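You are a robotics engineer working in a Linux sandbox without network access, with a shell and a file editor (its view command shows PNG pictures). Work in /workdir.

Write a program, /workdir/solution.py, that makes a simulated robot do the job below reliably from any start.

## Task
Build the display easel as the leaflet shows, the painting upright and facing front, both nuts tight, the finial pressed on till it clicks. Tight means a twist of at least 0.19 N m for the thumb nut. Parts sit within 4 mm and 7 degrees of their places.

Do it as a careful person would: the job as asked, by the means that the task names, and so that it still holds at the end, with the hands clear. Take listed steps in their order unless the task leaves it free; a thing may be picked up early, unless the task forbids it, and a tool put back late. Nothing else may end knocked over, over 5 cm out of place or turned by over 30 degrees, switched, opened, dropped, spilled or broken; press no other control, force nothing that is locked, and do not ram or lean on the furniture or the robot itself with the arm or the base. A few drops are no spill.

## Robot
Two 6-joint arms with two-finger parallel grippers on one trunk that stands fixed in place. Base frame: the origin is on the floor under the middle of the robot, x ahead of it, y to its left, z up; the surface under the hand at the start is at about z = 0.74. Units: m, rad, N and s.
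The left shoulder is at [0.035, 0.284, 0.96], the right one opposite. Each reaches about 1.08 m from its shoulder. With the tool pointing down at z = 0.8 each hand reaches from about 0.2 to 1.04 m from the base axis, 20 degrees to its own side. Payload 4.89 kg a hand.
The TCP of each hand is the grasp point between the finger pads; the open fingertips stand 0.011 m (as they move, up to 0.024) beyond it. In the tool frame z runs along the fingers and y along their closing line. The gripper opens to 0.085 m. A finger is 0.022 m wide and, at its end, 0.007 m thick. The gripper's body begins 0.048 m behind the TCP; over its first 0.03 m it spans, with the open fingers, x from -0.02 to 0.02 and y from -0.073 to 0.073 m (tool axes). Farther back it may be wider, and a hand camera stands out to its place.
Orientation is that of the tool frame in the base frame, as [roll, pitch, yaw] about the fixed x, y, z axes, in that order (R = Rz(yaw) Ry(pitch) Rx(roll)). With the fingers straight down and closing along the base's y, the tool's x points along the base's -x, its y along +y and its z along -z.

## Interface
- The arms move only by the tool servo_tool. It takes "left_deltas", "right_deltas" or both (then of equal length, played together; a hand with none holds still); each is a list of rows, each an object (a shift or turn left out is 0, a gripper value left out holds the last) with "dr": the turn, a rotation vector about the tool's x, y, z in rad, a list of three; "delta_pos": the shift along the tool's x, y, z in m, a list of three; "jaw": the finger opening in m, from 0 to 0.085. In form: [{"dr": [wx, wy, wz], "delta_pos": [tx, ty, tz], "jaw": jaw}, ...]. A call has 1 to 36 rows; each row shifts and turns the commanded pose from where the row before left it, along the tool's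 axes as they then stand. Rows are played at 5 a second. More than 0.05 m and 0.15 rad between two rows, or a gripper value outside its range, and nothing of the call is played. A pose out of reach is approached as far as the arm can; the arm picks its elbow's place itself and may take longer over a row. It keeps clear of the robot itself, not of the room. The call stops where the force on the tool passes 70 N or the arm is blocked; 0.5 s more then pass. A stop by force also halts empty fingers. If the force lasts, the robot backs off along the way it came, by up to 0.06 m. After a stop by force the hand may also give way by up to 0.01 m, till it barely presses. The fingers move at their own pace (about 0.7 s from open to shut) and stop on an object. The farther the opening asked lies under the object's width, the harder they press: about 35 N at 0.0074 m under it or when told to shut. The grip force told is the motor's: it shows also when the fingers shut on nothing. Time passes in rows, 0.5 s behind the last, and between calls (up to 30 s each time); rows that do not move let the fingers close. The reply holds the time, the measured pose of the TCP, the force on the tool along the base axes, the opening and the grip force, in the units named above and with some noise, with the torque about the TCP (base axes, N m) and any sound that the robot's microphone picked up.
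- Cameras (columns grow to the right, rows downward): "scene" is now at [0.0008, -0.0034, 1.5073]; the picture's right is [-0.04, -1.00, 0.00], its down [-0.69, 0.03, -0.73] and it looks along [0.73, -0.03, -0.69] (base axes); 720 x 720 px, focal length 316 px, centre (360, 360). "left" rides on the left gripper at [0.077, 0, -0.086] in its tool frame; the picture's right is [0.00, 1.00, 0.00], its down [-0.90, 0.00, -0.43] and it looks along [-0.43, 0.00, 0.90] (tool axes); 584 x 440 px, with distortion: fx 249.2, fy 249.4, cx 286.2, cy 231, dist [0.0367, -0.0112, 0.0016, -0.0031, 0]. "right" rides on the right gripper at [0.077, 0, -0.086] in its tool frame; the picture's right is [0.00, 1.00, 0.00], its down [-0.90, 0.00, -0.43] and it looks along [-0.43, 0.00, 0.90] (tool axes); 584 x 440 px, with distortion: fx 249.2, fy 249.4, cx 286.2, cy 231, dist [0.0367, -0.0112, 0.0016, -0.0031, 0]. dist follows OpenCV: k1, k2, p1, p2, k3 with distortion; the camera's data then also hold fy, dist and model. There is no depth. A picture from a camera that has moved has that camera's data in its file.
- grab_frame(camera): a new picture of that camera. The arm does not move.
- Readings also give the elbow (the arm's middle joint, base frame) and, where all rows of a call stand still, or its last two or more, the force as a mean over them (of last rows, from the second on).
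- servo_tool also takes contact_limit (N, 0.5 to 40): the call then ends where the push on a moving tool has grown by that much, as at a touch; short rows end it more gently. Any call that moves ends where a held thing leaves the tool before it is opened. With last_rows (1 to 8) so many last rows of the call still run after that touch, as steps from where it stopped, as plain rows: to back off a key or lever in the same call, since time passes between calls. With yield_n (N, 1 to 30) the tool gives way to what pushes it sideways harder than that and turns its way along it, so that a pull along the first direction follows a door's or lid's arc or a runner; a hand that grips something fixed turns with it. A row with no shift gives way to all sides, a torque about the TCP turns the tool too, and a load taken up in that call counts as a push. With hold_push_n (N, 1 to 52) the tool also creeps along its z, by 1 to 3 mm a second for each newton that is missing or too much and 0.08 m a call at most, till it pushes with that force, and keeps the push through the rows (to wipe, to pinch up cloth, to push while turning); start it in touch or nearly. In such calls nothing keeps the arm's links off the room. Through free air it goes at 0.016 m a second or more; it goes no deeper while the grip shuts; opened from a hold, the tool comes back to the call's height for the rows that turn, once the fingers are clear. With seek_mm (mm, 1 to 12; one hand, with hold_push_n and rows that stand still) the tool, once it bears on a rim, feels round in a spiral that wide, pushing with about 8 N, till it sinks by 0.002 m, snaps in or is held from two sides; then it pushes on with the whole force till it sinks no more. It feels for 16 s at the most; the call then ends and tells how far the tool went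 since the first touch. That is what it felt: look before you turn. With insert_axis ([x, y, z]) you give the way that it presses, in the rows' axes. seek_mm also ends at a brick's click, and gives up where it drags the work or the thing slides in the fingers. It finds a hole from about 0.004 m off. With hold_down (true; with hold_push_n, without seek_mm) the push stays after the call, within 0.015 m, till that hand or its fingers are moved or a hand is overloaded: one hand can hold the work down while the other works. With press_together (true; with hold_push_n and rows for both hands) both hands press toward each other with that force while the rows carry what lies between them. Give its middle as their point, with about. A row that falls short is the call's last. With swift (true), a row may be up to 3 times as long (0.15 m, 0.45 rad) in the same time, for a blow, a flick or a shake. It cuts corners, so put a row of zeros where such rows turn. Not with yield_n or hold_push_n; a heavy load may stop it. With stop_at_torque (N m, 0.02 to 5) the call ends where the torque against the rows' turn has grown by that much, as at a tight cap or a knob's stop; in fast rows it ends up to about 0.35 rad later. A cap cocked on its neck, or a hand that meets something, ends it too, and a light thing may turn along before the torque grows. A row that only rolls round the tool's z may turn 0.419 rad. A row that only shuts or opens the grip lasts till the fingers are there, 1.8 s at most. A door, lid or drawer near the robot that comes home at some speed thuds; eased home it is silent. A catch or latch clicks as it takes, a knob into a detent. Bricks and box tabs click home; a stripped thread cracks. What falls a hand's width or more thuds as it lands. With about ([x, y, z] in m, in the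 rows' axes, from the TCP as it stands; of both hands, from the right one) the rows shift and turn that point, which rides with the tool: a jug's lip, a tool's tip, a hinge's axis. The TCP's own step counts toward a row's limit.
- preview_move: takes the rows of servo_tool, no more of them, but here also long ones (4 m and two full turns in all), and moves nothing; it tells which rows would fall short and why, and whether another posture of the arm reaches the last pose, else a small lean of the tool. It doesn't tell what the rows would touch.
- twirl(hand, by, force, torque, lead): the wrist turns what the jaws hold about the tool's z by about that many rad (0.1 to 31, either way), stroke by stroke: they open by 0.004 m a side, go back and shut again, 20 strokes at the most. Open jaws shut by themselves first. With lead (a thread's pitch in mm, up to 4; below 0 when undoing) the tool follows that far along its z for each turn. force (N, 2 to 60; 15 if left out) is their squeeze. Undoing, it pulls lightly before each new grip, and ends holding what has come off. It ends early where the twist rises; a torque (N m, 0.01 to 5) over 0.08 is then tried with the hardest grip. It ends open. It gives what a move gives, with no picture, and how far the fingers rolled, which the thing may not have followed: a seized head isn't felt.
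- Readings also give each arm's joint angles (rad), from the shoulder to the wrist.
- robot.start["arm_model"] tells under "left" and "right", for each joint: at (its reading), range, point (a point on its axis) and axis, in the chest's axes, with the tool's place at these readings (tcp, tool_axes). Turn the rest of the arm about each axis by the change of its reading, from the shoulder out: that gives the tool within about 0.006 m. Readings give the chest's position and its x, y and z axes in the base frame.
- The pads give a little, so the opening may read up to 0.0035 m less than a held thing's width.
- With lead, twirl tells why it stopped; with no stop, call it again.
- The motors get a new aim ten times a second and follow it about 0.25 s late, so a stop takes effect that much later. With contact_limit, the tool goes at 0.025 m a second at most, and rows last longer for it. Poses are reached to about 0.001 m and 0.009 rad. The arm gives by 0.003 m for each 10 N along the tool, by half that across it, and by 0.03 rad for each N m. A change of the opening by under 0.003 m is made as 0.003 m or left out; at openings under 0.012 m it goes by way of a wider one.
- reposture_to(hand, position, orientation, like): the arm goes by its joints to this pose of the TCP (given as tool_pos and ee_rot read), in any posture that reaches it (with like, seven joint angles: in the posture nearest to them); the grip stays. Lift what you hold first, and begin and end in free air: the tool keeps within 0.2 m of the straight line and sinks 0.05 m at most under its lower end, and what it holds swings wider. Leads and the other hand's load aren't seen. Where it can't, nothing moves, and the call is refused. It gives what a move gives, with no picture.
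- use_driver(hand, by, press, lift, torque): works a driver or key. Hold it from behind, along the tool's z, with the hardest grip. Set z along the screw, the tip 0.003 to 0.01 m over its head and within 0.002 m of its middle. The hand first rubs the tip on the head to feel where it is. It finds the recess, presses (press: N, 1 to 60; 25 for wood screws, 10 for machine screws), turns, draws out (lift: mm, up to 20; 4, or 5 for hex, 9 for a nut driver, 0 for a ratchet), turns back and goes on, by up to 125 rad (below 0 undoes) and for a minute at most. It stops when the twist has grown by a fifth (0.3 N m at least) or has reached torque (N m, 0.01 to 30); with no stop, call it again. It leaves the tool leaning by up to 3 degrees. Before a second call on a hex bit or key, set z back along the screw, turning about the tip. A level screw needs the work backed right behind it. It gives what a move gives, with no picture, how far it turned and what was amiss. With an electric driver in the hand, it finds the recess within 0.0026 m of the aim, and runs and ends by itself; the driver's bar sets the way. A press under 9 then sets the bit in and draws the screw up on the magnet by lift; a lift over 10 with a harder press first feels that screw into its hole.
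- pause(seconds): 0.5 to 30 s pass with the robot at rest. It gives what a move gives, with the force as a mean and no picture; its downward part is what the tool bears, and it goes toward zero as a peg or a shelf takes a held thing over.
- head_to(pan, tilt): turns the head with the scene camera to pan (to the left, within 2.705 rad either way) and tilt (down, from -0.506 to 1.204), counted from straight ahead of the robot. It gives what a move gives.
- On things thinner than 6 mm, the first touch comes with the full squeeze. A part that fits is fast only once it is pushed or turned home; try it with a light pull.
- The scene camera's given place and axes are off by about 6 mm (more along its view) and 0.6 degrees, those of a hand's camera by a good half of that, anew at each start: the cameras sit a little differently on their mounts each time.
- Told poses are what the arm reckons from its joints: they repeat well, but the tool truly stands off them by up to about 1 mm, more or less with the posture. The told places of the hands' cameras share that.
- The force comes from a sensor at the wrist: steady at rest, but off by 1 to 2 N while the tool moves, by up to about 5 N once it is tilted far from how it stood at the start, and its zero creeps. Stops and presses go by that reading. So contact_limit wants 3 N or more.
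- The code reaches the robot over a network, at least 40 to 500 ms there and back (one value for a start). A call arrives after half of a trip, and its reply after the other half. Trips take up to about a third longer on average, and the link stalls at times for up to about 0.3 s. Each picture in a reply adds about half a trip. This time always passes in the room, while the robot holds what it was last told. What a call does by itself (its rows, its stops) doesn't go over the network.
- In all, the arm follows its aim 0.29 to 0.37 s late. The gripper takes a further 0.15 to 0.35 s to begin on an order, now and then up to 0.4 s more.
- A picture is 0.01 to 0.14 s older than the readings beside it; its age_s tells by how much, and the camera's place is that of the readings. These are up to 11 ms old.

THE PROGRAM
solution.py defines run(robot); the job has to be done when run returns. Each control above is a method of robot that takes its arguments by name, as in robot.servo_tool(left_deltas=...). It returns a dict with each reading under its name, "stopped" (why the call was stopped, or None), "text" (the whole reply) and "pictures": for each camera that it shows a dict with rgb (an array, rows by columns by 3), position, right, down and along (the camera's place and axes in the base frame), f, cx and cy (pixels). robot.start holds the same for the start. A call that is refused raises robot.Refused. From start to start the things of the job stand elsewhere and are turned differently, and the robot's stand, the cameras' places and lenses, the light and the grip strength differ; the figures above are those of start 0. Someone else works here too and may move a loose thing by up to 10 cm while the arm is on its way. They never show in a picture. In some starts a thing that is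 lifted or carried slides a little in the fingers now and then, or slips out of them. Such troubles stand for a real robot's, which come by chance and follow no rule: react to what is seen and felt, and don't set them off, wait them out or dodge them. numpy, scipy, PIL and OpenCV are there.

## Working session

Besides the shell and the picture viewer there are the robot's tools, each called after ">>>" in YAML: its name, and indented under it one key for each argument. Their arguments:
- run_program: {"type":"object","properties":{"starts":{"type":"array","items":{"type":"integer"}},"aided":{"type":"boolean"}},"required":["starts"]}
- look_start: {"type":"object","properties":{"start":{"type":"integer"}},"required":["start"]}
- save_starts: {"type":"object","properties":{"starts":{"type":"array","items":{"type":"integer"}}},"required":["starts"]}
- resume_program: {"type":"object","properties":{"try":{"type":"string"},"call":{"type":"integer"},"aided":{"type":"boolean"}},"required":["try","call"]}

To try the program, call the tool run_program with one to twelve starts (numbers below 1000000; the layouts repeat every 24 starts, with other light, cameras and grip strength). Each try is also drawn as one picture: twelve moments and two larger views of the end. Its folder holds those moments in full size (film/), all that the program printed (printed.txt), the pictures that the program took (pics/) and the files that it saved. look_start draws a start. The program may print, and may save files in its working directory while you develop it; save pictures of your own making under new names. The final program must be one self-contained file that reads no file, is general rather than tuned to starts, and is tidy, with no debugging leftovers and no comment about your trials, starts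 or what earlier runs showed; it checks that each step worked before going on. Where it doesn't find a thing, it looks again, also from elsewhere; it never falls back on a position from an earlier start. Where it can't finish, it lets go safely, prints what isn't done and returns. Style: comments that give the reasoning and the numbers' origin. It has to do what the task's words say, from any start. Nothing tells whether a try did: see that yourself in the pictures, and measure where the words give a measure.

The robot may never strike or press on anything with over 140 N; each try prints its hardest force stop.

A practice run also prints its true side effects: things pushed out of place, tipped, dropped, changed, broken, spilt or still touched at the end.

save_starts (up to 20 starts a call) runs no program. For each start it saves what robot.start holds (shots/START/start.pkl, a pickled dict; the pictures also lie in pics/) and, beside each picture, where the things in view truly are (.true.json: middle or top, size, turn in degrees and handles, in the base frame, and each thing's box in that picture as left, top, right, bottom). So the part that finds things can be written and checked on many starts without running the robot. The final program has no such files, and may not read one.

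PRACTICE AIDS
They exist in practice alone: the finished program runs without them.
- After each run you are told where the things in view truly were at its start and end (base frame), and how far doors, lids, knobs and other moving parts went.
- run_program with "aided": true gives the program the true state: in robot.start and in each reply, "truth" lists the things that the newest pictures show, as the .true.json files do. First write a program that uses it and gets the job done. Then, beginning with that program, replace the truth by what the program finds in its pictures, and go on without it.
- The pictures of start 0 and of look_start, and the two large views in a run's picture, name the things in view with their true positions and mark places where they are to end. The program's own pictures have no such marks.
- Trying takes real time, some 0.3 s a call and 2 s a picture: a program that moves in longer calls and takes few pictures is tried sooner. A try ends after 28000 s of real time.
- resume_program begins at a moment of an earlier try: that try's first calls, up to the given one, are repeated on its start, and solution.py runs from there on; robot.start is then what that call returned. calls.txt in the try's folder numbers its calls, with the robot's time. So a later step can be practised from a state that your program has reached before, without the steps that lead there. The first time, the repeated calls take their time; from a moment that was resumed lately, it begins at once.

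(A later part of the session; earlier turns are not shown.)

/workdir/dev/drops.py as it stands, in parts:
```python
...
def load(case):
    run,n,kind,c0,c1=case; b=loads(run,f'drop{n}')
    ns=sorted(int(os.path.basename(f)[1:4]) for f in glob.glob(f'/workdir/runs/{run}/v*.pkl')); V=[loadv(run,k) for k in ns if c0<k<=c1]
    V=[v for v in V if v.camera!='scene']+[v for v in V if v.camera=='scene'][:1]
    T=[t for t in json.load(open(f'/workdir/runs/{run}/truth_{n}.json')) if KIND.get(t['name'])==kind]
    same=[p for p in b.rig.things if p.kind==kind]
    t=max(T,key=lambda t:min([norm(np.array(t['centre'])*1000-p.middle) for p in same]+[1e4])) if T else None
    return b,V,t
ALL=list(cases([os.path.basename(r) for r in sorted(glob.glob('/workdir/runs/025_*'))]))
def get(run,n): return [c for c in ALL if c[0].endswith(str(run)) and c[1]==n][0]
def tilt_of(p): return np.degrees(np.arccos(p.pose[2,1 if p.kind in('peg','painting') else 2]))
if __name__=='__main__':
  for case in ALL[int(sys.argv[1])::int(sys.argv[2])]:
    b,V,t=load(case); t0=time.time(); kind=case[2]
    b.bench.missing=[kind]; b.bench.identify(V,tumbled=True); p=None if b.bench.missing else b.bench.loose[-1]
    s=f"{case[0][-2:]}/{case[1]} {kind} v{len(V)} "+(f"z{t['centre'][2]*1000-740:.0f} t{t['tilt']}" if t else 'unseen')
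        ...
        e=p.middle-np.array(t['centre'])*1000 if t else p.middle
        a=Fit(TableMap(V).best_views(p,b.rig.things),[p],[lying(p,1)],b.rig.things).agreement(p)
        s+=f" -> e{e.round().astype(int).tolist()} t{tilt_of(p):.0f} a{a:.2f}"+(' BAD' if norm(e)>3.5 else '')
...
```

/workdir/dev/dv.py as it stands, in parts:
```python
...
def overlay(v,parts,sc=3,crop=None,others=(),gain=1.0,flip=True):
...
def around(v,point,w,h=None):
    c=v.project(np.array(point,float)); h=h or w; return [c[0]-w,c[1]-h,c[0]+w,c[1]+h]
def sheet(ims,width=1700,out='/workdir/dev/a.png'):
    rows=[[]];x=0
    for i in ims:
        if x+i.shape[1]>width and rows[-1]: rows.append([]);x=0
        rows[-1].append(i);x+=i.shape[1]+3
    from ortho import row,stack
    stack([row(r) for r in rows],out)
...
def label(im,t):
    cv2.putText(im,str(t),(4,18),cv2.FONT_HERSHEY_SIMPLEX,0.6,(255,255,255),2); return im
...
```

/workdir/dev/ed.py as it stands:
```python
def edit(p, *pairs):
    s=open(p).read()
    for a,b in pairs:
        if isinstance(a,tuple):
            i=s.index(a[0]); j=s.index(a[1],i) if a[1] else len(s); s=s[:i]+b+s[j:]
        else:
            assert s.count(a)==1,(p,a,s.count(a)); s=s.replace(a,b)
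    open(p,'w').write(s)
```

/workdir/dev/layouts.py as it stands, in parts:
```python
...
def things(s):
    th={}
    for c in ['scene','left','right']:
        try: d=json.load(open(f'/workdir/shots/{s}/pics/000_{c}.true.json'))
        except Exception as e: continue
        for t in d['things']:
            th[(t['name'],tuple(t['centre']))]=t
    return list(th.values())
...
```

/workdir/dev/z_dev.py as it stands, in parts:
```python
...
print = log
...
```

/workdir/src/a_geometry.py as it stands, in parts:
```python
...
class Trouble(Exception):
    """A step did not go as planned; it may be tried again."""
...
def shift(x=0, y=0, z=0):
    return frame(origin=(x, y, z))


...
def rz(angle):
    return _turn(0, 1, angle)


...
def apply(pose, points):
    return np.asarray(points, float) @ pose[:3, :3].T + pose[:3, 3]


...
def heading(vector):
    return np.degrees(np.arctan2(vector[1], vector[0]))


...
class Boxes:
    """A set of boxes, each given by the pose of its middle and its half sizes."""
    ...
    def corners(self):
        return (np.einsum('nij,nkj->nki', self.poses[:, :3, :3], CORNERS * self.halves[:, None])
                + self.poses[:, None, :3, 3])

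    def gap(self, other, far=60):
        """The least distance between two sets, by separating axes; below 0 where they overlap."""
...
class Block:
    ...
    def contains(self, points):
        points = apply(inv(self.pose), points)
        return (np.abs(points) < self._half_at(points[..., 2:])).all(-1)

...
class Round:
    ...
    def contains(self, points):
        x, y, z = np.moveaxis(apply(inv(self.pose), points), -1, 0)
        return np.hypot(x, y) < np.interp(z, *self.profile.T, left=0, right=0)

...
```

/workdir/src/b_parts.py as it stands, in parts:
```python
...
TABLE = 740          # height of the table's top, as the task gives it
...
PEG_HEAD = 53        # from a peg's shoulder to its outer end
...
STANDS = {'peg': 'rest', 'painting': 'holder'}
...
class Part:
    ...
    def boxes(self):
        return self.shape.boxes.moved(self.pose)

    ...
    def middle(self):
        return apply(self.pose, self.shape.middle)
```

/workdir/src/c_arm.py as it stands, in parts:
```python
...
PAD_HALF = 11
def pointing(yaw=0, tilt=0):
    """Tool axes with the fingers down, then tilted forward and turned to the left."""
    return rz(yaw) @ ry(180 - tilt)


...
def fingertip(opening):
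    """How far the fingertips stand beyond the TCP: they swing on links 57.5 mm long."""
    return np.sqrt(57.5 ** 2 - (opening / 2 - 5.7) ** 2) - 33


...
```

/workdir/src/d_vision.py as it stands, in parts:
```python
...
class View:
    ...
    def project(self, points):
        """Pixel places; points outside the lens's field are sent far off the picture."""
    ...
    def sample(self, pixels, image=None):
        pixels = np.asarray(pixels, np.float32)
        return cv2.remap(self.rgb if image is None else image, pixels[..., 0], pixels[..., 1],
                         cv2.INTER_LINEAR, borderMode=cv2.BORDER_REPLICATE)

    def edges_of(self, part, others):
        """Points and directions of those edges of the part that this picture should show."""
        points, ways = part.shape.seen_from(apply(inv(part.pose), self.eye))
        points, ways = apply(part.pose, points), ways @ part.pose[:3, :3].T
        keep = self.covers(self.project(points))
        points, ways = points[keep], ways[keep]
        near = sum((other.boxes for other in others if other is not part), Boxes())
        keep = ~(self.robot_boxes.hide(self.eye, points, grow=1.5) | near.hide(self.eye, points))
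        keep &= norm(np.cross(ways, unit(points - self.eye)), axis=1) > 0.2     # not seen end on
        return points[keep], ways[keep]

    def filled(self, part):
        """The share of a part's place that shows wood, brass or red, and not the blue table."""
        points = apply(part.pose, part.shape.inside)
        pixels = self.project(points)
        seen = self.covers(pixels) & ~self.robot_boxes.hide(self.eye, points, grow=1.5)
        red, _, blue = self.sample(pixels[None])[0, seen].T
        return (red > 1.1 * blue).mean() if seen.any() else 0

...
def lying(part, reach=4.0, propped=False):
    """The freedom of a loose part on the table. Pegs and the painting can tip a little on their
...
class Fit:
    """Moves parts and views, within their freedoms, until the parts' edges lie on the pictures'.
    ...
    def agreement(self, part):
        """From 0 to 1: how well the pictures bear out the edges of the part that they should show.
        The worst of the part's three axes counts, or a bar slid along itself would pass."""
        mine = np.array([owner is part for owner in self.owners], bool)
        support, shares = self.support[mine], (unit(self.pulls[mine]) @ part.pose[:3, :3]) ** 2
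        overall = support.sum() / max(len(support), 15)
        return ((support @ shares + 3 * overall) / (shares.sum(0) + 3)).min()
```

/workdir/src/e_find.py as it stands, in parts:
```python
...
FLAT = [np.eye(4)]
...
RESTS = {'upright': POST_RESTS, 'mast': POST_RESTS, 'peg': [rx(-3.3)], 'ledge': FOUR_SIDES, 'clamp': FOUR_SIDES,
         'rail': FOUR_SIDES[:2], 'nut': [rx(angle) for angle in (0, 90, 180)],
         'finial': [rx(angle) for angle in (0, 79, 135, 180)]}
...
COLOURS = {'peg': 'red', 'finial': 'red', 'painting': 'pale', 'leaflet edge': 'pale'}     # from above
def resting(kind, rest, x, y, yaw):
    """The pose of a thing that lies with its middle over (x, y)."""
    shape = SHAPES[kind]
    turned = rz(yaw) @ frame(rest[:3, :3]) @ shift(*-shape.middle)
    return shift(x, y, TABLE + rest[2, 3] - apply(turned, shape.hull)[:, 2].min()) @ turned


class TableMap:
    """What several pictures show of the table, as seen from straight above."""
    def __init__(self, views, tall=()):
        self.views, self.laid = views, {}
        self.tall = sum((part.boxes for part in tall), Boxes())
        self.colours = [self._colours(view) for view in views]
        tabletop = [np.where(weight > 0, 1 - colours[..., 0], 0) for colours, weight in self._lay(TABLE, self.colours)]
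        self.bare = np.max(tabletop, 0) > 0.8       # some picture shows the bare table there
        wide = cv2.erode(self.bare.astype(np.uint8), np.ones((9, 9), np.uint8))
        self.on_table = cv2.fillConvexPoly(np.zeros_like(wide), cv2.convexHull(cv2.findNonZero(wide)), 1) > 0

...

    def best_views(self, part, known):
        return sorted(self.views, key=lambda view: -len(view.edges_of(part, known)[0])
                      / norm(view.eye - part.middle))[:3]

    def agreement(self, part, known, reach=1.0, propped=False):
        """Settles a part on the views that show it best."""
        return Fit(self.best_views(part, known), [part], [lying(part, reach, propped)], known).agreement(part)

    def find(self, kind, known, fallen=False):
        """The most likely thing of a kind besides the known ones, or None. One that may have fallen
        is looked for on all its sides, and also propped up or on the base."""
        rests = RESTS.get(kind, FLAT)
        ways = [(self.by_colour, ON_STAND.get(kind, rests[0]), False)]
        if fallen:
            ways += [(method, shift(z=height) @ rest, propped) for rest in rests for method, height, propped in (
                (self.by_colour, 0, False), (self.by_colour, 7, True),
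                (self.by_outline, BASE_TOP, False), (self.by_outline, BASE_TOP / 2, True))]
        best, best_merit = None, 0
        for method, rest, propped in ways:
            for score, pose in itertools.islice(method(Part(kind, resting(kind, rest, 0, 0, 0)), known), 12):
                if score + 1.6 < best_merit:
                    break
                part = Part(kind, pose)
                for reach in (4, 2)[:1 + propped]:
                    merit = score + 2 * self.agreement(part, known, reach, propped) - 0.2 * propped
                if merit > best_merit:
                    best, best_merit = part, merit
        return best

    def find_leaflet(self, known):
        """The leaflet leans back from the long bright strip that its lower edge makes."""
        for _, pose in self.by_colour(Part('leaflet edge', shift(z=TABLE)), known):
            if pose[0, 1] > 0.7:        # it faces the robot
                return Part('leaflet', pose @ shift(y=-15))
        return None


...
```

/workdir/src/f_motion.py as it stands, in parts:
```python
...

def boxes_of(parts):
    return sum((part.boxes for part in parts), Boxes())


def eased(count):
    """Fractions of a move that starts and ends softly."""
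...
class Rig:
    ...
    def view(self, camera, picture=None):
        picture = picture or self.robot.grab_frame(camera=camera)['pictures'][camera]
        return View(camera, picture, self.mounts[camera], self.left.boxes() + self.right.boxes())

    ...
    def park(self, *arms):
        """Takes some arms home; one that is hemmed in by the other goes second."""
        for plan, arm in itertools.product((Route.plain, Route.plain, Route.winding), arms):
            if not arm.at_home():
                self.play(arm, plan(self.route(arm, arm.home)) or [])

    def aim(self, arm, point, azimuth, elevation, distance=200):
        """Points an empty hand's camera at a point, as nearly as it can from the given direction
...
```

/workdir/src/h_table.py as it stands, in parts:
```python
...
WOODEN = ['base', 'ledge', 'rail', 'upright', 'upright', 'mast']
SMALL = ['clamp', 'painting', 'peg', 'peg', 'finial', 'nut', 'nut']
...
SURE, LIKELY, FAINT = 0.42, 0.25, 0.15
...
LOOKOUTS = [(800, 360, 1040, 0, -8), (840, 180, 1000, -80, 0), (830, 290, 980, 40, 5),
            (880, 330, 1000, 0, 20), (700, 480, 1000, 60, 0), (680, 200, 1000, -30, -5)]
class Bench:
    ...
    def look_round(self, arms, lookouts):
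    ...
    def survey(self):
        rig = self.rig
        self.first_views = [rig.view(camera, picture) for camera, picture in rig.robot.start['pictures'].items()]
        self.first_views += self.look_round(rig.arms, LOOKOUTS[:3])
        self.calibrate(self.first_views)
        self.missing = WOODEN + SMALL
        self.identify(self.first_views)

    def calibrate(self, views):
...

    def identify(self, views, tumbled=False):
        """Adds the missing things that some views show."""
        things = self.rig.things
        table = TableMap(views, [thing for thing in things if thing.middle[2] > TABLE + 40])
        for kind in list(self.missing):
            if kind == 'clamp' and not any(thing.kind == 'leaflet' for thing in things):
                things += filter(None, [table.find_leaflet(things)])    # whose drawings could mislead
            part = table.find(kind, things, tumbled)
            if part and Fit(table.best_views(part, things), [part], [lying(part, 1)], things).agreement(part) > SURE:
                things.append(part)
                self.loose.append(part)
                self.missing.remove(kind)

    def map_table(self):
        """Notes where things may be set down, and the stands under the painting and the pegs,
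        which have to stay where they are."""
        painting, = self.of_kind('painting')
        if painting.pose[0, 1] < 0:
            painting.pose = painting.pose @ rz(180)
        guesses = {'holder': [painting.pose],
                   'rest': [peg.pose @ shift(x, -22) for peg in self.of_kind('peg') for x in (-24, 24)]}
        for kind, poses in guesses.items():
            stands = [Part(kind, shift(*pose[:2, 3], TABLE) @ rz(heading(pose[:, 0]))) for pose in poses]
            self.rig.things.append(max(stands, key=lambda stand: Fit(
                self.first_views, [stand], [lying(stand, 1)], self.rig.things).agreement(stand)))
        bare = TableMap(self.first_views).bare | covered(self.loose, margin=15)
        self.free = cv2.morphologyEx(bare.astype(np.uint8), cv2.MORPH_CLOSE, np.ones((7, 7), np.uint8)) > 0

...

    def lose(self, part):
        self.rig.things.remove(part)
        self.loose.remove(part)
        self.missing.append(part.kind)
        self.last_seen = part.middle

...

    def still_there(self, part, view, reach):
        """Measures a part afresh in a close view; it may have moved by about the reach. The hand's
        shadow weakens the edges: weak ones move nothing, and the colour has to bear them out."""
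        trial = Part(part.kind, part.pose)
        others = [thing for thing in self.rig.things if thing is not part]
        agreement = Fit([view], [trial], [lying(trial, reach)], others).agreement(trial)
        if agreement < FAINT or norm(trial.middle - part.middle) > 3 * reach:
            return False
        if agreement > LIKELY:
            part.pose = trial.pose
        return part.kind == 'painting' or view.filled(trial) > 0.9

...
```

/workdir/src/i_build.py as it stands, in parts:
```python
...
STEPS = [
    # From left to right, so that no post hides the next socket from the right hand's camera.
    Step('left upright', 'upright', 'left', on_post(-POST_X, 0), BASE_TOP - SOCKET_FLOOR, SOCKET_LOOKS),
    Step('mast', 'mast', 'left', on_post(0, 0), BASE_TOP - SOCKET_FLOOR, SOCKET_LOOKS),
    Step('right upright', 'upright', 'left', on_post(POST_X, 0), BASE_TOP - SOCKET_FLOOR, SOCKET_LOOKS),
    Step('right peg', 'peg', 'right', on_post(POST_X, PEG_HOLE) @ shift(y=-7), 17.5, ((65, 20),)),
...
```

```bash
cd /workdir; cat > dev/t.py <<'E'
from ed import edit
edit('/workdir/src/h_table.py',
("""        self.missing = WOODEN + SMALL
        self.identify(self.first_views)
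""","""        table = TableMap(self.first_views)
        for kind in WOODEN + SMALL:
            if kind == SMALL[0]:
                rig.things += filter(None, [table.find_leaflet(rig.things)])    # whose drawings could mislead
            part = table.find(kind, rig.things)
            if part and table.agreement(part, rig.things) > SURE:
                self.add(part)
            else:
                self.missing.append(kind)
"""),
(("    def identify(self","    def map_table"),""),
(("    def lose(self","    def still_there"),'''    def add(self, part):
        self.rig.things.append(part)
        self.loose.append(part)

    def lose(self, part):
        self.rig.things.remove(part)
        self.loose.remove(part)
        self.missing.append(part.kind)
        self.last_seen = part.middle

    def arms_by(self, point):
        """Both arms, the nearer one first."""
        return self.rig.arms if point[1] > 0 else self.rig.arms[::-1]

    def look_closely(self, part):
        """Two near views of a part, from different sides."""
        views = []
        for arm, azimuth in itertools.product(self.arms_by(part.middle), (-45, 45)):
            if len(views) < 2:
                views += filter(None, [self.rig.aim(arm, part.middle, azimuth, 55)])
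        self.rig.park(*self.rig.arms)
        return views

    def look_for(self, kind):
        """Looks from more and more places, and closely at what seems to be the part. Returns it,
        with the map that shows it."""
        rig, views = self.rig, []
        tall = [thing for thing in rig.things if thing.middle[2] > TABLE + 40]
        for lookouts, arm in itertools.product((LOOKOUTS[:3], LOOKOUTS[3:]), self.arms_by(self.last_seen)):
            views += [*self.look_round([arm], lookouts), rig.view('scene')]
            suspect = TableMap(views, tall).find(kind, rig.things, fallen=True)
            if suspect:
                views += self.look_closely(suspect)
                table = TableMap(views, tall)
                part = table.find(kind, rig.things, fallen=True)
                if part and norm(part.middle - suspect.middle) < 50 and table.agreement(part, rig.things) > SURE:
                    return part, table
        raise Trouble(f'the {kind} is nowhere to be seen')

    def search(self):
        """Finds the missing parts, and measures afresh the neighbours that they may have struck."""
        while self.missing:
            part, table = self.look_for(self.missing[0])
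            self.missing.pop(0)
            neighbours = [other for other in self.loose if other.boxes.gap(part.boxes) < 40]
            self.add(part)
            for other in neighbours:
                if table.agreement(other, self.rig.things, 2) < LIKELY:
                    self.lose(other)

'''))
edit('/workdir/dev/drops.py',("b.bench.missing=[kind]; b.bench.identify(V,tumbled=True); p=None if b.bench.missing else b.bench.loose[-1]",
"tm=TableMap(V,[x for x in b.rig.things if x.middle[2]>TABLE+40]); p=tm.find(kind,b.rig.things,True)"),
("a=Fit(TableMap(V).best_views(p,b.rig.things),[p],[lying(p,1)],b.rig.things).agreement(p)","a=tm.agreement(p,b.rig.things)"))
E
cd dev; python t.py; export OMP_NUM_THREADS=1 OPENBLAS_NUM_THREADS=1; (timeout 570 python drops.py 0 2 > o1.txt 2>&1 &) ; timeout 570 python drops.py 1 2 > o2.txt 2>&1; sleep 3; cat o1.txt o2.txt | sort -k2,2 | cut -c1-200
```

```text
15/6 clamp v4 z18 t164 -> e[0, 1, 0] t164 a0.66 38s
16/6 clamp v4 z44 t0 -> e[-1, 0, 0] t0 a0.70 39s
17/6 clamp v4 z-728 t180 -> e[619, -739, 753] t99 a0.63 BAD 31s
14/10 finial v4 z12 t79 -> e[0, 0, 0] t79 a0.48 22s
15/10 finial v13 z46 t0 -> e[0, 2, 0] t0 a0.53 23s
16/10 finial v4 z14 t137 -> e[-158, -440, 17] t133 a0.74 BAD 18s
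14/5 ledge v13 z-729 t0 -> e[907, -131, 758] t90 a0.31 BAD 70s
15/5 ledge v4 z11 t0 -> e[0, 0, 0] t0 a0.68 25s
16/5 ledge v4 z11 t0 -> e[1, 1, 0] tnan a0.65 32s
17/5 ledge v4 z11 t0 -> e[0, -1, 0] t0 a0.70 27s
14/1 mast v4 z7 t90 -> e[0, 1, 0] t90 a0.67 14s
14/4 mast v4 z7 t90 -> e[0, 0, 0] t90 a0.65 12s
15/4 mast v4 z7 t90 -> e[0, 0, 0] t90 a0.58 23s
16/1 mast v4 z14 t94 -> e[-224, -541, 15] t94 a0.71 BAD 24s
17/1 mast v4 z10 t90 -> e[1, -1, 0] t90 a0.62 19s
14/11 nut v4 z7 t0 -> e[-1, 1, 0] t0 a0.83 3s
14/8 nut v4 z7 t0 -> e[0, 0, 0] t0 a0.85 4s
15/11 nut v13 z39 t0 -> e[-13, -119, 0] t180 a0.53 BAD 25s
15/8 nut v4 z39 t0 -> e[84, -338, -26] t90 a0.65 BAD 14s
16/11 nut v4 z7 t0 -> e[-3, 0, 0] t0 a0.84 3s
16/8 nut v4 z7 t0 -> e[161, 6, 0] t0 a0.73 BAD 4s
17/11 nut v4 z7 t0 -> e[1, 0, 0] t0 a0.79 4s
17/8 nut v4 z39 t0 -> e[32, -460, -26] t90 a0.79 BAD 8s
14/13 painting v13 z37 t167 -> e[254, 201, 39] t92 a0.47 BAD 15s
15/13 painting v4 z51 t90 -> e[0, 1, 0] t90 a0.62 7s
16/13 painting v4 z57 t90 -> e[-93, 161, -6] t89 a0.44 BAD 11s
17/13 painting v4 z40 t180 -> e[330, -195, 17] t91 a0.43 BAD 10s
14/12 peg v4 z7 t86 -> e[-1, 1, -1] t94 a0.62 7s
14/9 peg v4 z7 t86 -> e[-1, 1, -1] t93 a0.57 8s
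15/12 peg v10 z7 t86 -> e[-3, -4, 3] t91 a0.54 BAD 11s
15/9 peg v4 z7 t86 -> e[0, 1, -1] t93 a0.49 9s
16/12 peg v4 z15 t102 -> e[-54, 52, -8] t94 a0.70 BAD 7s
16/9 peg v13 z18 t108 -> e[0, 0, -11] t92 a0.35 BAD 11s
17/12 peg v4 z11 t90 -> e[-1, -1, 0] t91 a0.65 6s
17/9 peg v4 z7 t86 -> e[77, 528, 0] t119 a0.81 BAD 10s
14/7 rail v4 z6 t0 -> e[0, 0, 0] t0 a0.81 8s
15/7 rail v13 z38 t0 -> e[0, 0, 0] t0 a0.68 32s
16/7 rail v13 z16 t114 -> e[8, 0, -3] t98 a0.49 BAD 32s
14/0 upright v4 z7 t90 -> e[-1, 1, 0] t90 a0.72 10s
14/2 upright v4 z7 t90 -> e[0, 0, 0] t90 a0.78 13s
14/3 upright v4 z7 t90 -> e[-1, 0, 0] t90 a0.70 10s
15/0 upright v4 z7 t90 -> e[1, 1, 0] t90 a0.67 12s
15/2 upright v4 z7 t90 -> e[0, 1, 0] t90 a0.68 10s
15/3 upright v4 z10 t90 -> e[1, 0, 0] t90 a0.62 23s
16/0 upright v4 z7 t90 -> e[-2, -1, -1] t90 a0.69 22s
16/2 upright v4 z21 t97 -> e[-95, -1, -14] t90 a0.50 BAD 22s
17/0 upright v4 z7 t90 -> e[0, 1, 0] t90 a0.77 10s
17/2 upright v4 z10 t90 -> e[2, 0, 0] t90 a0.73 16s
17/3 upright v4 z10 t90 -> e[1, 0, 0] t90 a0.65 21s
```

```bash
cd /workdir; cat > dev/t.py <<'E'
from ed import edit
edit('/workdir/src/e_find.py',
("""                if merit > best_merit:
""","""                if merit > best_merit and self.possible(part, known):
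"""),
("""    def find(self, kind""",'''    def possible(self, part, known):
        """Whether a part rests on something without sinking into it, and is red where it should be."""
        points = apply(part.pose, part.shape.inside)
        sunk = np.any([points[:, 2] < TABLE] + [other.shape.contains(apply(inv(other.pose), points)) for other in known], 0)
        afloat = min(part.boxes.corners()[..., 2].min() - TABLE, part.boxes.gap(boxes_of(known))) > 4
        view = self.best_views(part, known)[0]
        red = view.sample(view.project(points)[None], self.colours[self.views.index(view)])[..., 1].mean()
        return sunk.mean() < 0.1 and (part.kind in STANDS or not afloat) and (red > 0.4) == (COLOURS.get(part.kind) == 'red')

    def find(self, kind'''))
edit('/workdir/src/f_motion.py',("""def boxes_of(parts):
    return sum((part.boxes for part in parts), Boxes())


""",""))
open('/workdir/src/b_parts.py','a').write('''

def boxes_of(parts):
    return sum((part.boxes for part in parts), Boxes())
''')
edit('/workdir/src/d_vision.py',("near = sum((other.boxes for other in others if other is not part), Boxes())","near = boxes_of(other for other in others if other is not part)"))
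edit('/workdir/src/e_find.py',("self.tall = sum((part.boxes for part in tall), Boxes())","self.tall = boxes_of(tall)"))
edit('/workdir/dev/drops.py',("  for case in ALL[int(sys.argv[1])::int(sys.argv[2])]:","  sel=[get(*map(int,a.split('/'))) for a in sys.argv[3:]] or ALL\n  for case in sel[int(sys.argv[1])::int(sys.argv[2])]:"))
E
cd dev; python t.py; export OMP_NUM_THREADS=1 OPENBLAS_NUM_THREADS=1; S="17/6 16/10 16/1 15/11 15/8 16/8 17/8 15/12 16/12 16/9 17/9 16/7 16/2 14/10 15/6 15/10 14/13 17/13"; (timeout 570 python drops.py 0 2 $S > o1.txt 2>&1 &) ; timeout 570 python drops.py 1 2 $S > o2.txt 2>&1; sleep 20; cat o1.txt o2.txt | sort -k2,2 | cut -c1-200
```

```text
15/6 clamp v4 z18 t164 -> e[0, 1, 0] t164 a0.66 39s
17/6 clamp v4 z-728 t180 -> e[619, -739, 753] t99 a0.63 BAD 31s
14/10 finial v4 z12 t79 -> e[0, 0, 0] t79 a0.48 21s
15/10 finial v13 z46 t0 -> e[0, 2, 0] t0 a0.53 23s
16/10 finial v4 z14 t137 -> e[-2, 2, 1] t135 a0.54 18s
16/1 mast v4 z14 t94 -> e[-224, -541, 15] t94 a0.71 BAD 23s
15/11 nut v13 z39 t0 -> e[-13, -119, 0] t180 a0.53 BAD 24s
15/8 nut v4 z39 t0 -> e[92, -348, -32] t180 a0.66 BAD 13s
16/8 nut v4 z7 t0 -> e[161, 6, 0] t0 a0.73 BAD 4s
17/8 nut v4 z39 t0 -> e[32, -460, -26] t90 a0.79 BAD 8s
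14/13 painting v13 z37 t167 -> e[254, 201, 39] t92 a0.47 BAD 16s
17/13 painting v4 z40 t180 -> e[330, -195, 17] t91 a0.43 BAD 11s
15/12 peg v10 z7 t86 -> e[-3, -4, 3] t91 a0.54 BAD 11s
16/12 peg v4 z15 t102 -> e[-54, 52, -8] t94 a0.70 BAD 6s
16/9 peg v13 z18 t108 -> e[-29, 3, -7] t90 a0.11 BAD 11s
17/9 peg v4 z7 t86 -> e[-1, 0, -1] t94 a0.55 8s
16/7 rail v13 z16 t114 -> e[8, 0, -3] t98 a0.49 BAD 28s
16/2 upright v4 z21 t97 -> e[-308, 43, 21] t90 a0.50 BAD 21s
```

```bash
cd /workdir/dev; cat > t.py <<'E'
from drops import *
ims=[]
for run,n in ((16,1),(15,8),(17,8),(17,6),(16,2),(14,13)):
    c=get(run,n); b,V,t=load(c); tm=TableMap(V); p=tm.find(c[2],b.rig.things,True); pt=p.middle
    for v in tm.best_views(p,b.rig.things)[:2]:
        im=overlay(v,[p],2,around(v,pt,100,75),others=b.rig.things)
        ims.append(label(im,f'{run}/{n} {c[2]}'))
sheet(ims,1750)
E
export OMP_NUM_THREADS=1 OPENBLAS_NUM_THREADS=1; python t.py
```

```text
(no output)
```

View /workdir/dev/a.png

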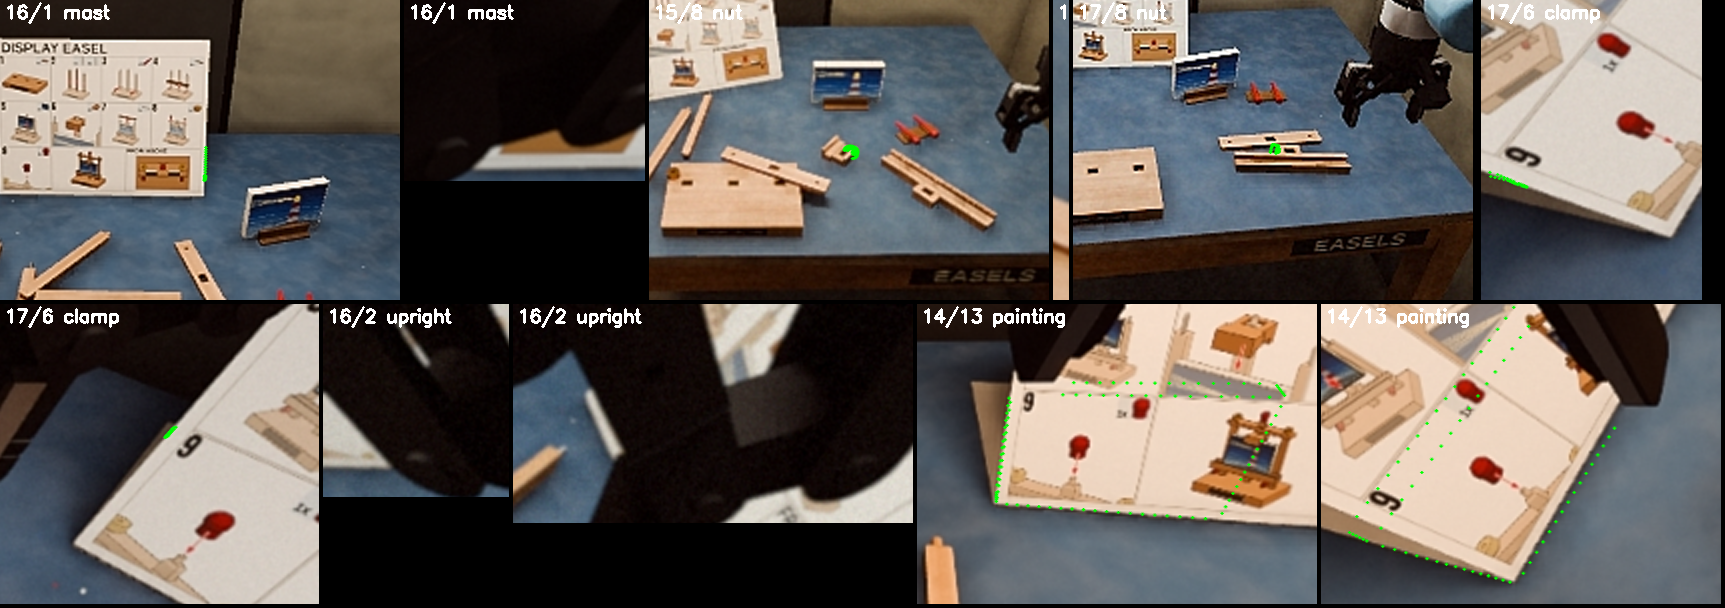

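```bash
cd /workdir; cat > dev/t.py <<'E'
from ed import edit
edit('/workdir/src/e_find.py',
(("    def best_views","    def possible"),'''    def best_views(self, part, known):
        return sorted(self.views, key=lambda view: -view.clarity(part, known))[:3]

    def agreement(self, part, known, reach=1.0, propped=False):
        """Settles a part on the views that show it best. Little of it seen, or only from afar,
        could be anything, and counts for less."""
        views = self.best_views(part, known)
        fit = Fit(views, [part], [lying(part, reach, propped)], known)
        return fit.agreement(part) * min(1, 2 * sum(view.clarity(part, known) for view in views))

'''))
edit('/workdir/src/d_vision.py',
("    def filled(self",'''    def clarity(self, part, others):
        """The share of a part's edges that the picture shows, weighted to be in full at 300 mm."""
        return len(self.edges_of(part, others)[0]) / len(part.shape.samples) * 300 / norm(self.eye - part.middle)

    def filled(self'''))
E
cd dev; python t.py; export OMP_NUM_THREADS=1 OPENBLAS_NUM_THREADS=1; S="17/6 16/10 16/1 15/11 15/8 16/8 17/8 15/12 16/12 16/9 17/9 16/7 16/2 14/10 15/6 15/10 14/13 17/13"; (timeout 570 python drops.py 0 2 $S > o1.txt 2>&1 &) ; timeout 570 python drops.py 1 2 $S > o2.txt 2>&1; sleep 20; cat o1.txt o2.txt | sort -k2,2 | cut -c1-200
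```

```text
15/6 clamp v4 z18 t164 -> e[0, 1, 0] t164 a0.66 44s
17/6 clamp v4 z-728 t180 -> e[961, -244, 752] t51 a0.42 BAD 38s
14/10 finial v4 z12 t79 -> e[0, 0, 0] t79 a0.48 27s
15/10 finial v13 z46 t0 -> e[0, 2, 0] t0 a0.53 25s
16/10 finial v4 z14 t137 -> e[-2, 2, 1] t135 a0.54 20s
16/1 mast v4 z14 t94 -> e[-3, -2, -7] t90 a0.54 BAD 25s
15/11 nut v13 z39 t0 -> e[-13, -119, 0] t180 a0.53 BAD 25s
15/8 nut v4 z39 t0 -> e[10, -185, 0] t180 a0.50 BAD 16s
16/8 nut v4 z7 t0 -> e[161, 6, 0] t0 a0.73 BAD 5s
17/8 nut v4 z39 t0 -> e[1, 0, 0] t0 a0.67 15s
17/13 painting v4 z40 t180 -> e[418, 122, 26] t93 a0.46 BAD 12s
15/12 peg v10 z7 t86 -> e[-3, -4, 3] t91 a0.54 BAD 11s
16/12 peg v4 z15 t102 -> e[-49, 336, 23] t92 a0.50 BAD 8s
16/9 peg v13 z18 t108 -> e[-29, 3, -7] t90 a0.11 BAD 13s
17/9 peg v4 z7 t86 -> e[-1, 0, -1] t94 a0.55 11s
16/7 rail v13 z16 t114 -> e[8, 0, -3] t98 a0.49 BAD 36s
16/2 upright v4 z21 t97 -> e[-152, -3, 21] t90 a0.40 BAD 27s
```

```bash
cd /workdir/dev; cat > t.py <<'E'
from drops import *
for a in sys.argv[1:]:
    c=get(*map(int,a.split('/'))); b,V,t=load(c); tm=TableMap(V); kind=c[2]; known=b.rig.things; pt=np.array(t['centre'])*1000; print('==',a,kind,pt,t['tilt'],t['yaw'])
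    for ri,rest in enumerate(RESTS.get(kind,FLAT)):
      for method,h,propped in ((tm.by_colour,0,False),(tm.by_colour,7,True),(tm.by_outline,32,False),(tm.by_outline,16,True)):
        for k,(score,pose) in enumerate(itertools.islice(method(Part(kind,resting(kind,shift(z=h)@rest,0,0,0)),known),12)):
            p=Part(kind,pose); e0=p.middle-pt
            if norm(e0)>40: continue
            for reach in (4,2)[:1+propped]: ag=tm.agreement(p,known,reach,propped)
            if ag>0.25 or ri==0: print(ri,method.__name__,h,k,f's{score:.2f} a{ag:.2f}',e0.round(),(p.middle-pt).round(),f't{tilt_of(p):.0f}',tm.possible(p,known))
E
export OMP_NUM_THREADS=1 OPENBLAS_NUM_THREADS=1; (python t.py 16/1 16/2 15/8 > o1.txt &) ; python t.py 15/12 16/7 16/12; sleep 5; cat o1.txt
```

```text
== 15/12 peg [1048.   10.  747.] 86 122.0
0 by_colour 0 0 s0.45 a0.53 [-4. -3. -0.] [-0. -1. -0.] t92 True
0 by_colour 0 1 s0.45 a0.36 [-1.  3. -0.] [ 1.  4. -0.] t94 True
0 by_colour 7 0 s0.48 a0.53 [-10.  -9.   7.] [-1. -1.  0.] t92 True
0 by_colour 7 1 s0.46 a0.41 [-7. -3.  7.] [-1.  0.  2.] t88 True
0 by_colour 7 2 s0.21 a0.37 [ 2. 36.  7.] [ 7. 37.  3.] t108 True
0 by_colour 7 3 s0.20 a0.32 [ 5. 27.  7.] [ 2. 30.  9.] t62 False
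== 16/7 rail [833.  24. 756.] 114 99.0
0 by_colour 0 0 s0.77 a0.13 [  1.  -8. -10.] [  4.  -4. -10.] t0 True
0 by_colour 0 1 s0.77 a0.14 [  1.  -8. -10.] [  4.  -4. -10.] t0 True
0 by_colour 7 0 s0.77 a0.23 [ 1. -8. -3.] [  5.  -5. -10.] t25 False
0 by_colour 7 1 s0.77 a0.25 [ 1. -8. -3.] [-4. -2.  2.] t4 True
0 by_outline 32 0 s0.43 a0.14 [ 1. -8. 22.] [ 2. -8. 22.] t0 False
0 by_outline 32 1 s0.43 a0.14 [ 1. -8. 22.] [ 2. -8. 22.] t0 False
0 by_outline 16 0 s0.55 a0.26 [-2. -2.  6.] [-4. -2.  5.] t2 True
0 by_outline 16 1 s0.55 a0.25 [-2. -2.  6.] [-5.  0. 11.] t21 True
1 by_colour 7 8 s0.41 a0.50 [  7. -14.   6.] [ 8.  0. -3.] t98 True
1 by_colour 7 9 s0.41 a0.47 [  7. -14.   6.] [ 8. -4. -3.] t84 False
1 by_outline 16 0 s0.63 a0.33 [ 1. -5. 15.] [ 5. -2. 11.] t93 True
1 by_outline 16 1 s0.63 a0.33 [ 1. -8. 15.] [ 5. -2. 11.] t87 True
== 16/12 peg [ 770. -263.  755.] 102 -93.0
== 16/1 mast [877.  93. 754.] 94 53.0
0 by_colour 0 0 s0.63 a0.54 [ 5. -5. -7.] [-3. -2. -7.] t90 True
0 by_colour 0 1 s0.63 a0.52 [-4.  1. -7.] [-12.   5.  -7.] t90 True
0 by_colour 7 0 s0.64 a0.45 [-1.  1.  0.] [-11.   6.   2.] t89 True
0 by_colour 7 1 s0.64 a0.56 [ 8. -5.  0.] [-2. -1. -1.] t93 True
1 by_colour 0 2 s0.47 a0.39 [ 5. -8. -4.] [-2. -4. -4.] t90 True
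1 by_colour 0 3 s0.45 a0.44 [ 2. -8. -4.] [-12.   3.  -4.] t90 True
1 by_colour 7 5 s0.49 a0.35 [-4.  1.  3.] [-11.   6.  -0.] t89 True
1 by_colour 7 7 s0.46 a0.42 [ 2. -5.  3.] [-3. -1. -2.] t94 True
== 16/2 upright [976. 103. 761.] 97 20.0
0 by_colour 0 0 s0.46 a0.36 [  5.   6. -14.] [  8.   6. -14.] t90 False
0 by_colour 0 2 s0.45 a0.26 [-10.  -6. -14.] [-11.  -6. -14.] t90 False
0 by_colour 7 2 s0.41 a0.34 [-13. -12.  -7.] [-17. -13.   3.] t84 True
0 by_colour 7 3 s0.41 a0.32 [ 2.  0. -7.] [-2. -5. -2.] t92 True
1 by_colour 0 9 s0.39 a0.39 [  5.   3. -11.] [  2.   1. -11.] t90 True
1 by_colour 0 11 s0.37 a0.29 [ 14.  24. -11.] [ 19.  22. -11.] t90 True
== 15/8 nut [750. 130. 779.] 0 148.0
0 by_outline 32 3 s0.40 a0.31 [-12. -21.   0.] [-19. -26.   0.] t0 True
0 by_outline 32 5 s0.22 a0.60 [6. 3. 0.] [0. 0. 0.] t0 True
0 by_outline 16 2 s0.46 a0.00 [-15. -27. -16.] [-15. -27. -16.] t0 False
2 by_outline 32 3 s0.40 a0.26 [-12. -21.   0.] [ -8. -22.   0.] t180 True
2 by_outline 32 5 s0.22 a0.37 [6. 3. 0.] [5. 2. 0.] t180 True
```

```bash
cd /workdir/dev; cat > t.py <<'E'
from dv import *
base=shift(720,0,740)@rz(-90); step=STEPS[3]
head = apply(base @ step.seat, (0, -PEG_HEAD, -4))
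touch = shift(*head) @ pointing(heading(base[:, 1]), 45) @ shift(-PAD_HALF, 0, -fingertip(0))
print(head, apply(touch,[(11,0,fingertip(0)),(-11,0,fingertip(0))]), touch[:3,:3])
E
python t.py; for s in 0 9 11 12 13; do awk '/done rightnut/{f=1} /done snug/{f=0} f' ../runs/024_start$s/log.txt | grep -v done | cut -c1-60 | tr '\n' ' '; echo; grep FINAL ../runs/024_start$s/log.txt | grep -o "[a-z]*peg[^ ]*" | tr '\n' ' '; echo; done
```

```text
[685. -85. 796.] [[685.   -85.   796.  ]
 [700.56 -85.   811.56]] [[-0.71 -0.    0.71]
 [-0.    1.    0.  ]
 [-0.71  0.   -0.71]]
[601]  steady [-1.   0.8  4.7] [603]  steady [2.5 1.2 2.8] [605]  steady [3.1 1.2 2.1] [607]  steady [1.7 1.  2.6] [609]  steady [1.8 1.2 3.4] [616]  steady [1.4 1.  1.9] [618]  steady [2.7 1.5 2.6] [620]  steady [2.8 1.2 2.7] [622]  steady [2.5 1.7 2.6] [624]  steady [3.4 1.2 1.6] 
rightpeg[0,0,-2]t94y-3 leftpeg[1,-3,-2]t94y1 
[640]  steady [-8.7 -0.7  8. ] [642]  steady [-0.8 -0.5  3.6] [644]  steady [-1.9 -1.   4. ] [646]  steady [-2.2 -0.4  4.2] [648]  steady [-2.   0.3  3.8] [654]  steady [-3.4 -0.   3.6] [656]  steady [-2.9  0.1  4.6] [658]  steady [-3.1  0.4  4.3] [660]  steady [-1.6  0.4  3.4] [662]  steady [-2.8  0.8  4.1] 
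rightpeg[-1,-1,-2]t94y-2 leftpeg[0,0,-2]t94y0 
[671]  steady [-7.  -0.7  8.4] [673]  steady [-3.2 -1.   6.6] [675]  steady [-0.8  0.5  5. ] [677]  steady [-1.7  0.4  4.7] [679]  steady [-0.6  0.4  3.4] [686]  steady [-0.3  0.4  2. ] [688]  steady [-0.8  0.3  3.5] [690]  steady [-1.   0.4  4. ] [692]  steady [-1.2  0.5  4.9] [694]  steady [-1.4  0.1  3.9] 
rightpeg[0,-2,-2]t94y-1 leftpeg[0,-1,-2]t94y-1 
[546]  steady [-10.8  -2.1   6.7] [548]  steady [-2.3 -3.6  0.8] [550]  steady [-2.  -3.3  0.8] [552]  steady [-1.6 -3.3  1.4] [554]  steady [-1.2 -4.1  1.4] [561]  steady [-6.9 -2.5  4.2] [563]  steady [-0.9 -2.9  1.1] [565]  steady [-1.9 -3.3  1.8] [567]  steady [-3.2 -3.   2.4] [569]  steady [-1.5 -3.2  1.2] 
rightpeg[1,-2,-2]t95y0 leftpeg[1,-2,-2]t95y1 
[574]  steady [-6.2  4.5  6.9] [576]  steady [0.  2.8 2.7] [578]  steady [-0.5  2.7  3.3] [580]  steady [-0.2  2.4  3.1] [582]  steady [0.4 2.6 3.4] [589]  steady [-6.  -0.3  7. ] [591]  steady [-0.3  2.3  4.5] [593]  steady [-0.5  1.8  3.6] [595]  steady [-0.6  2.   3.5] [597]  steady [0.1 2.7 2.9] 
rightpeg[-1,-1,-2]t94y-2 leftpeg[0,-3,-2]t95y0 
```

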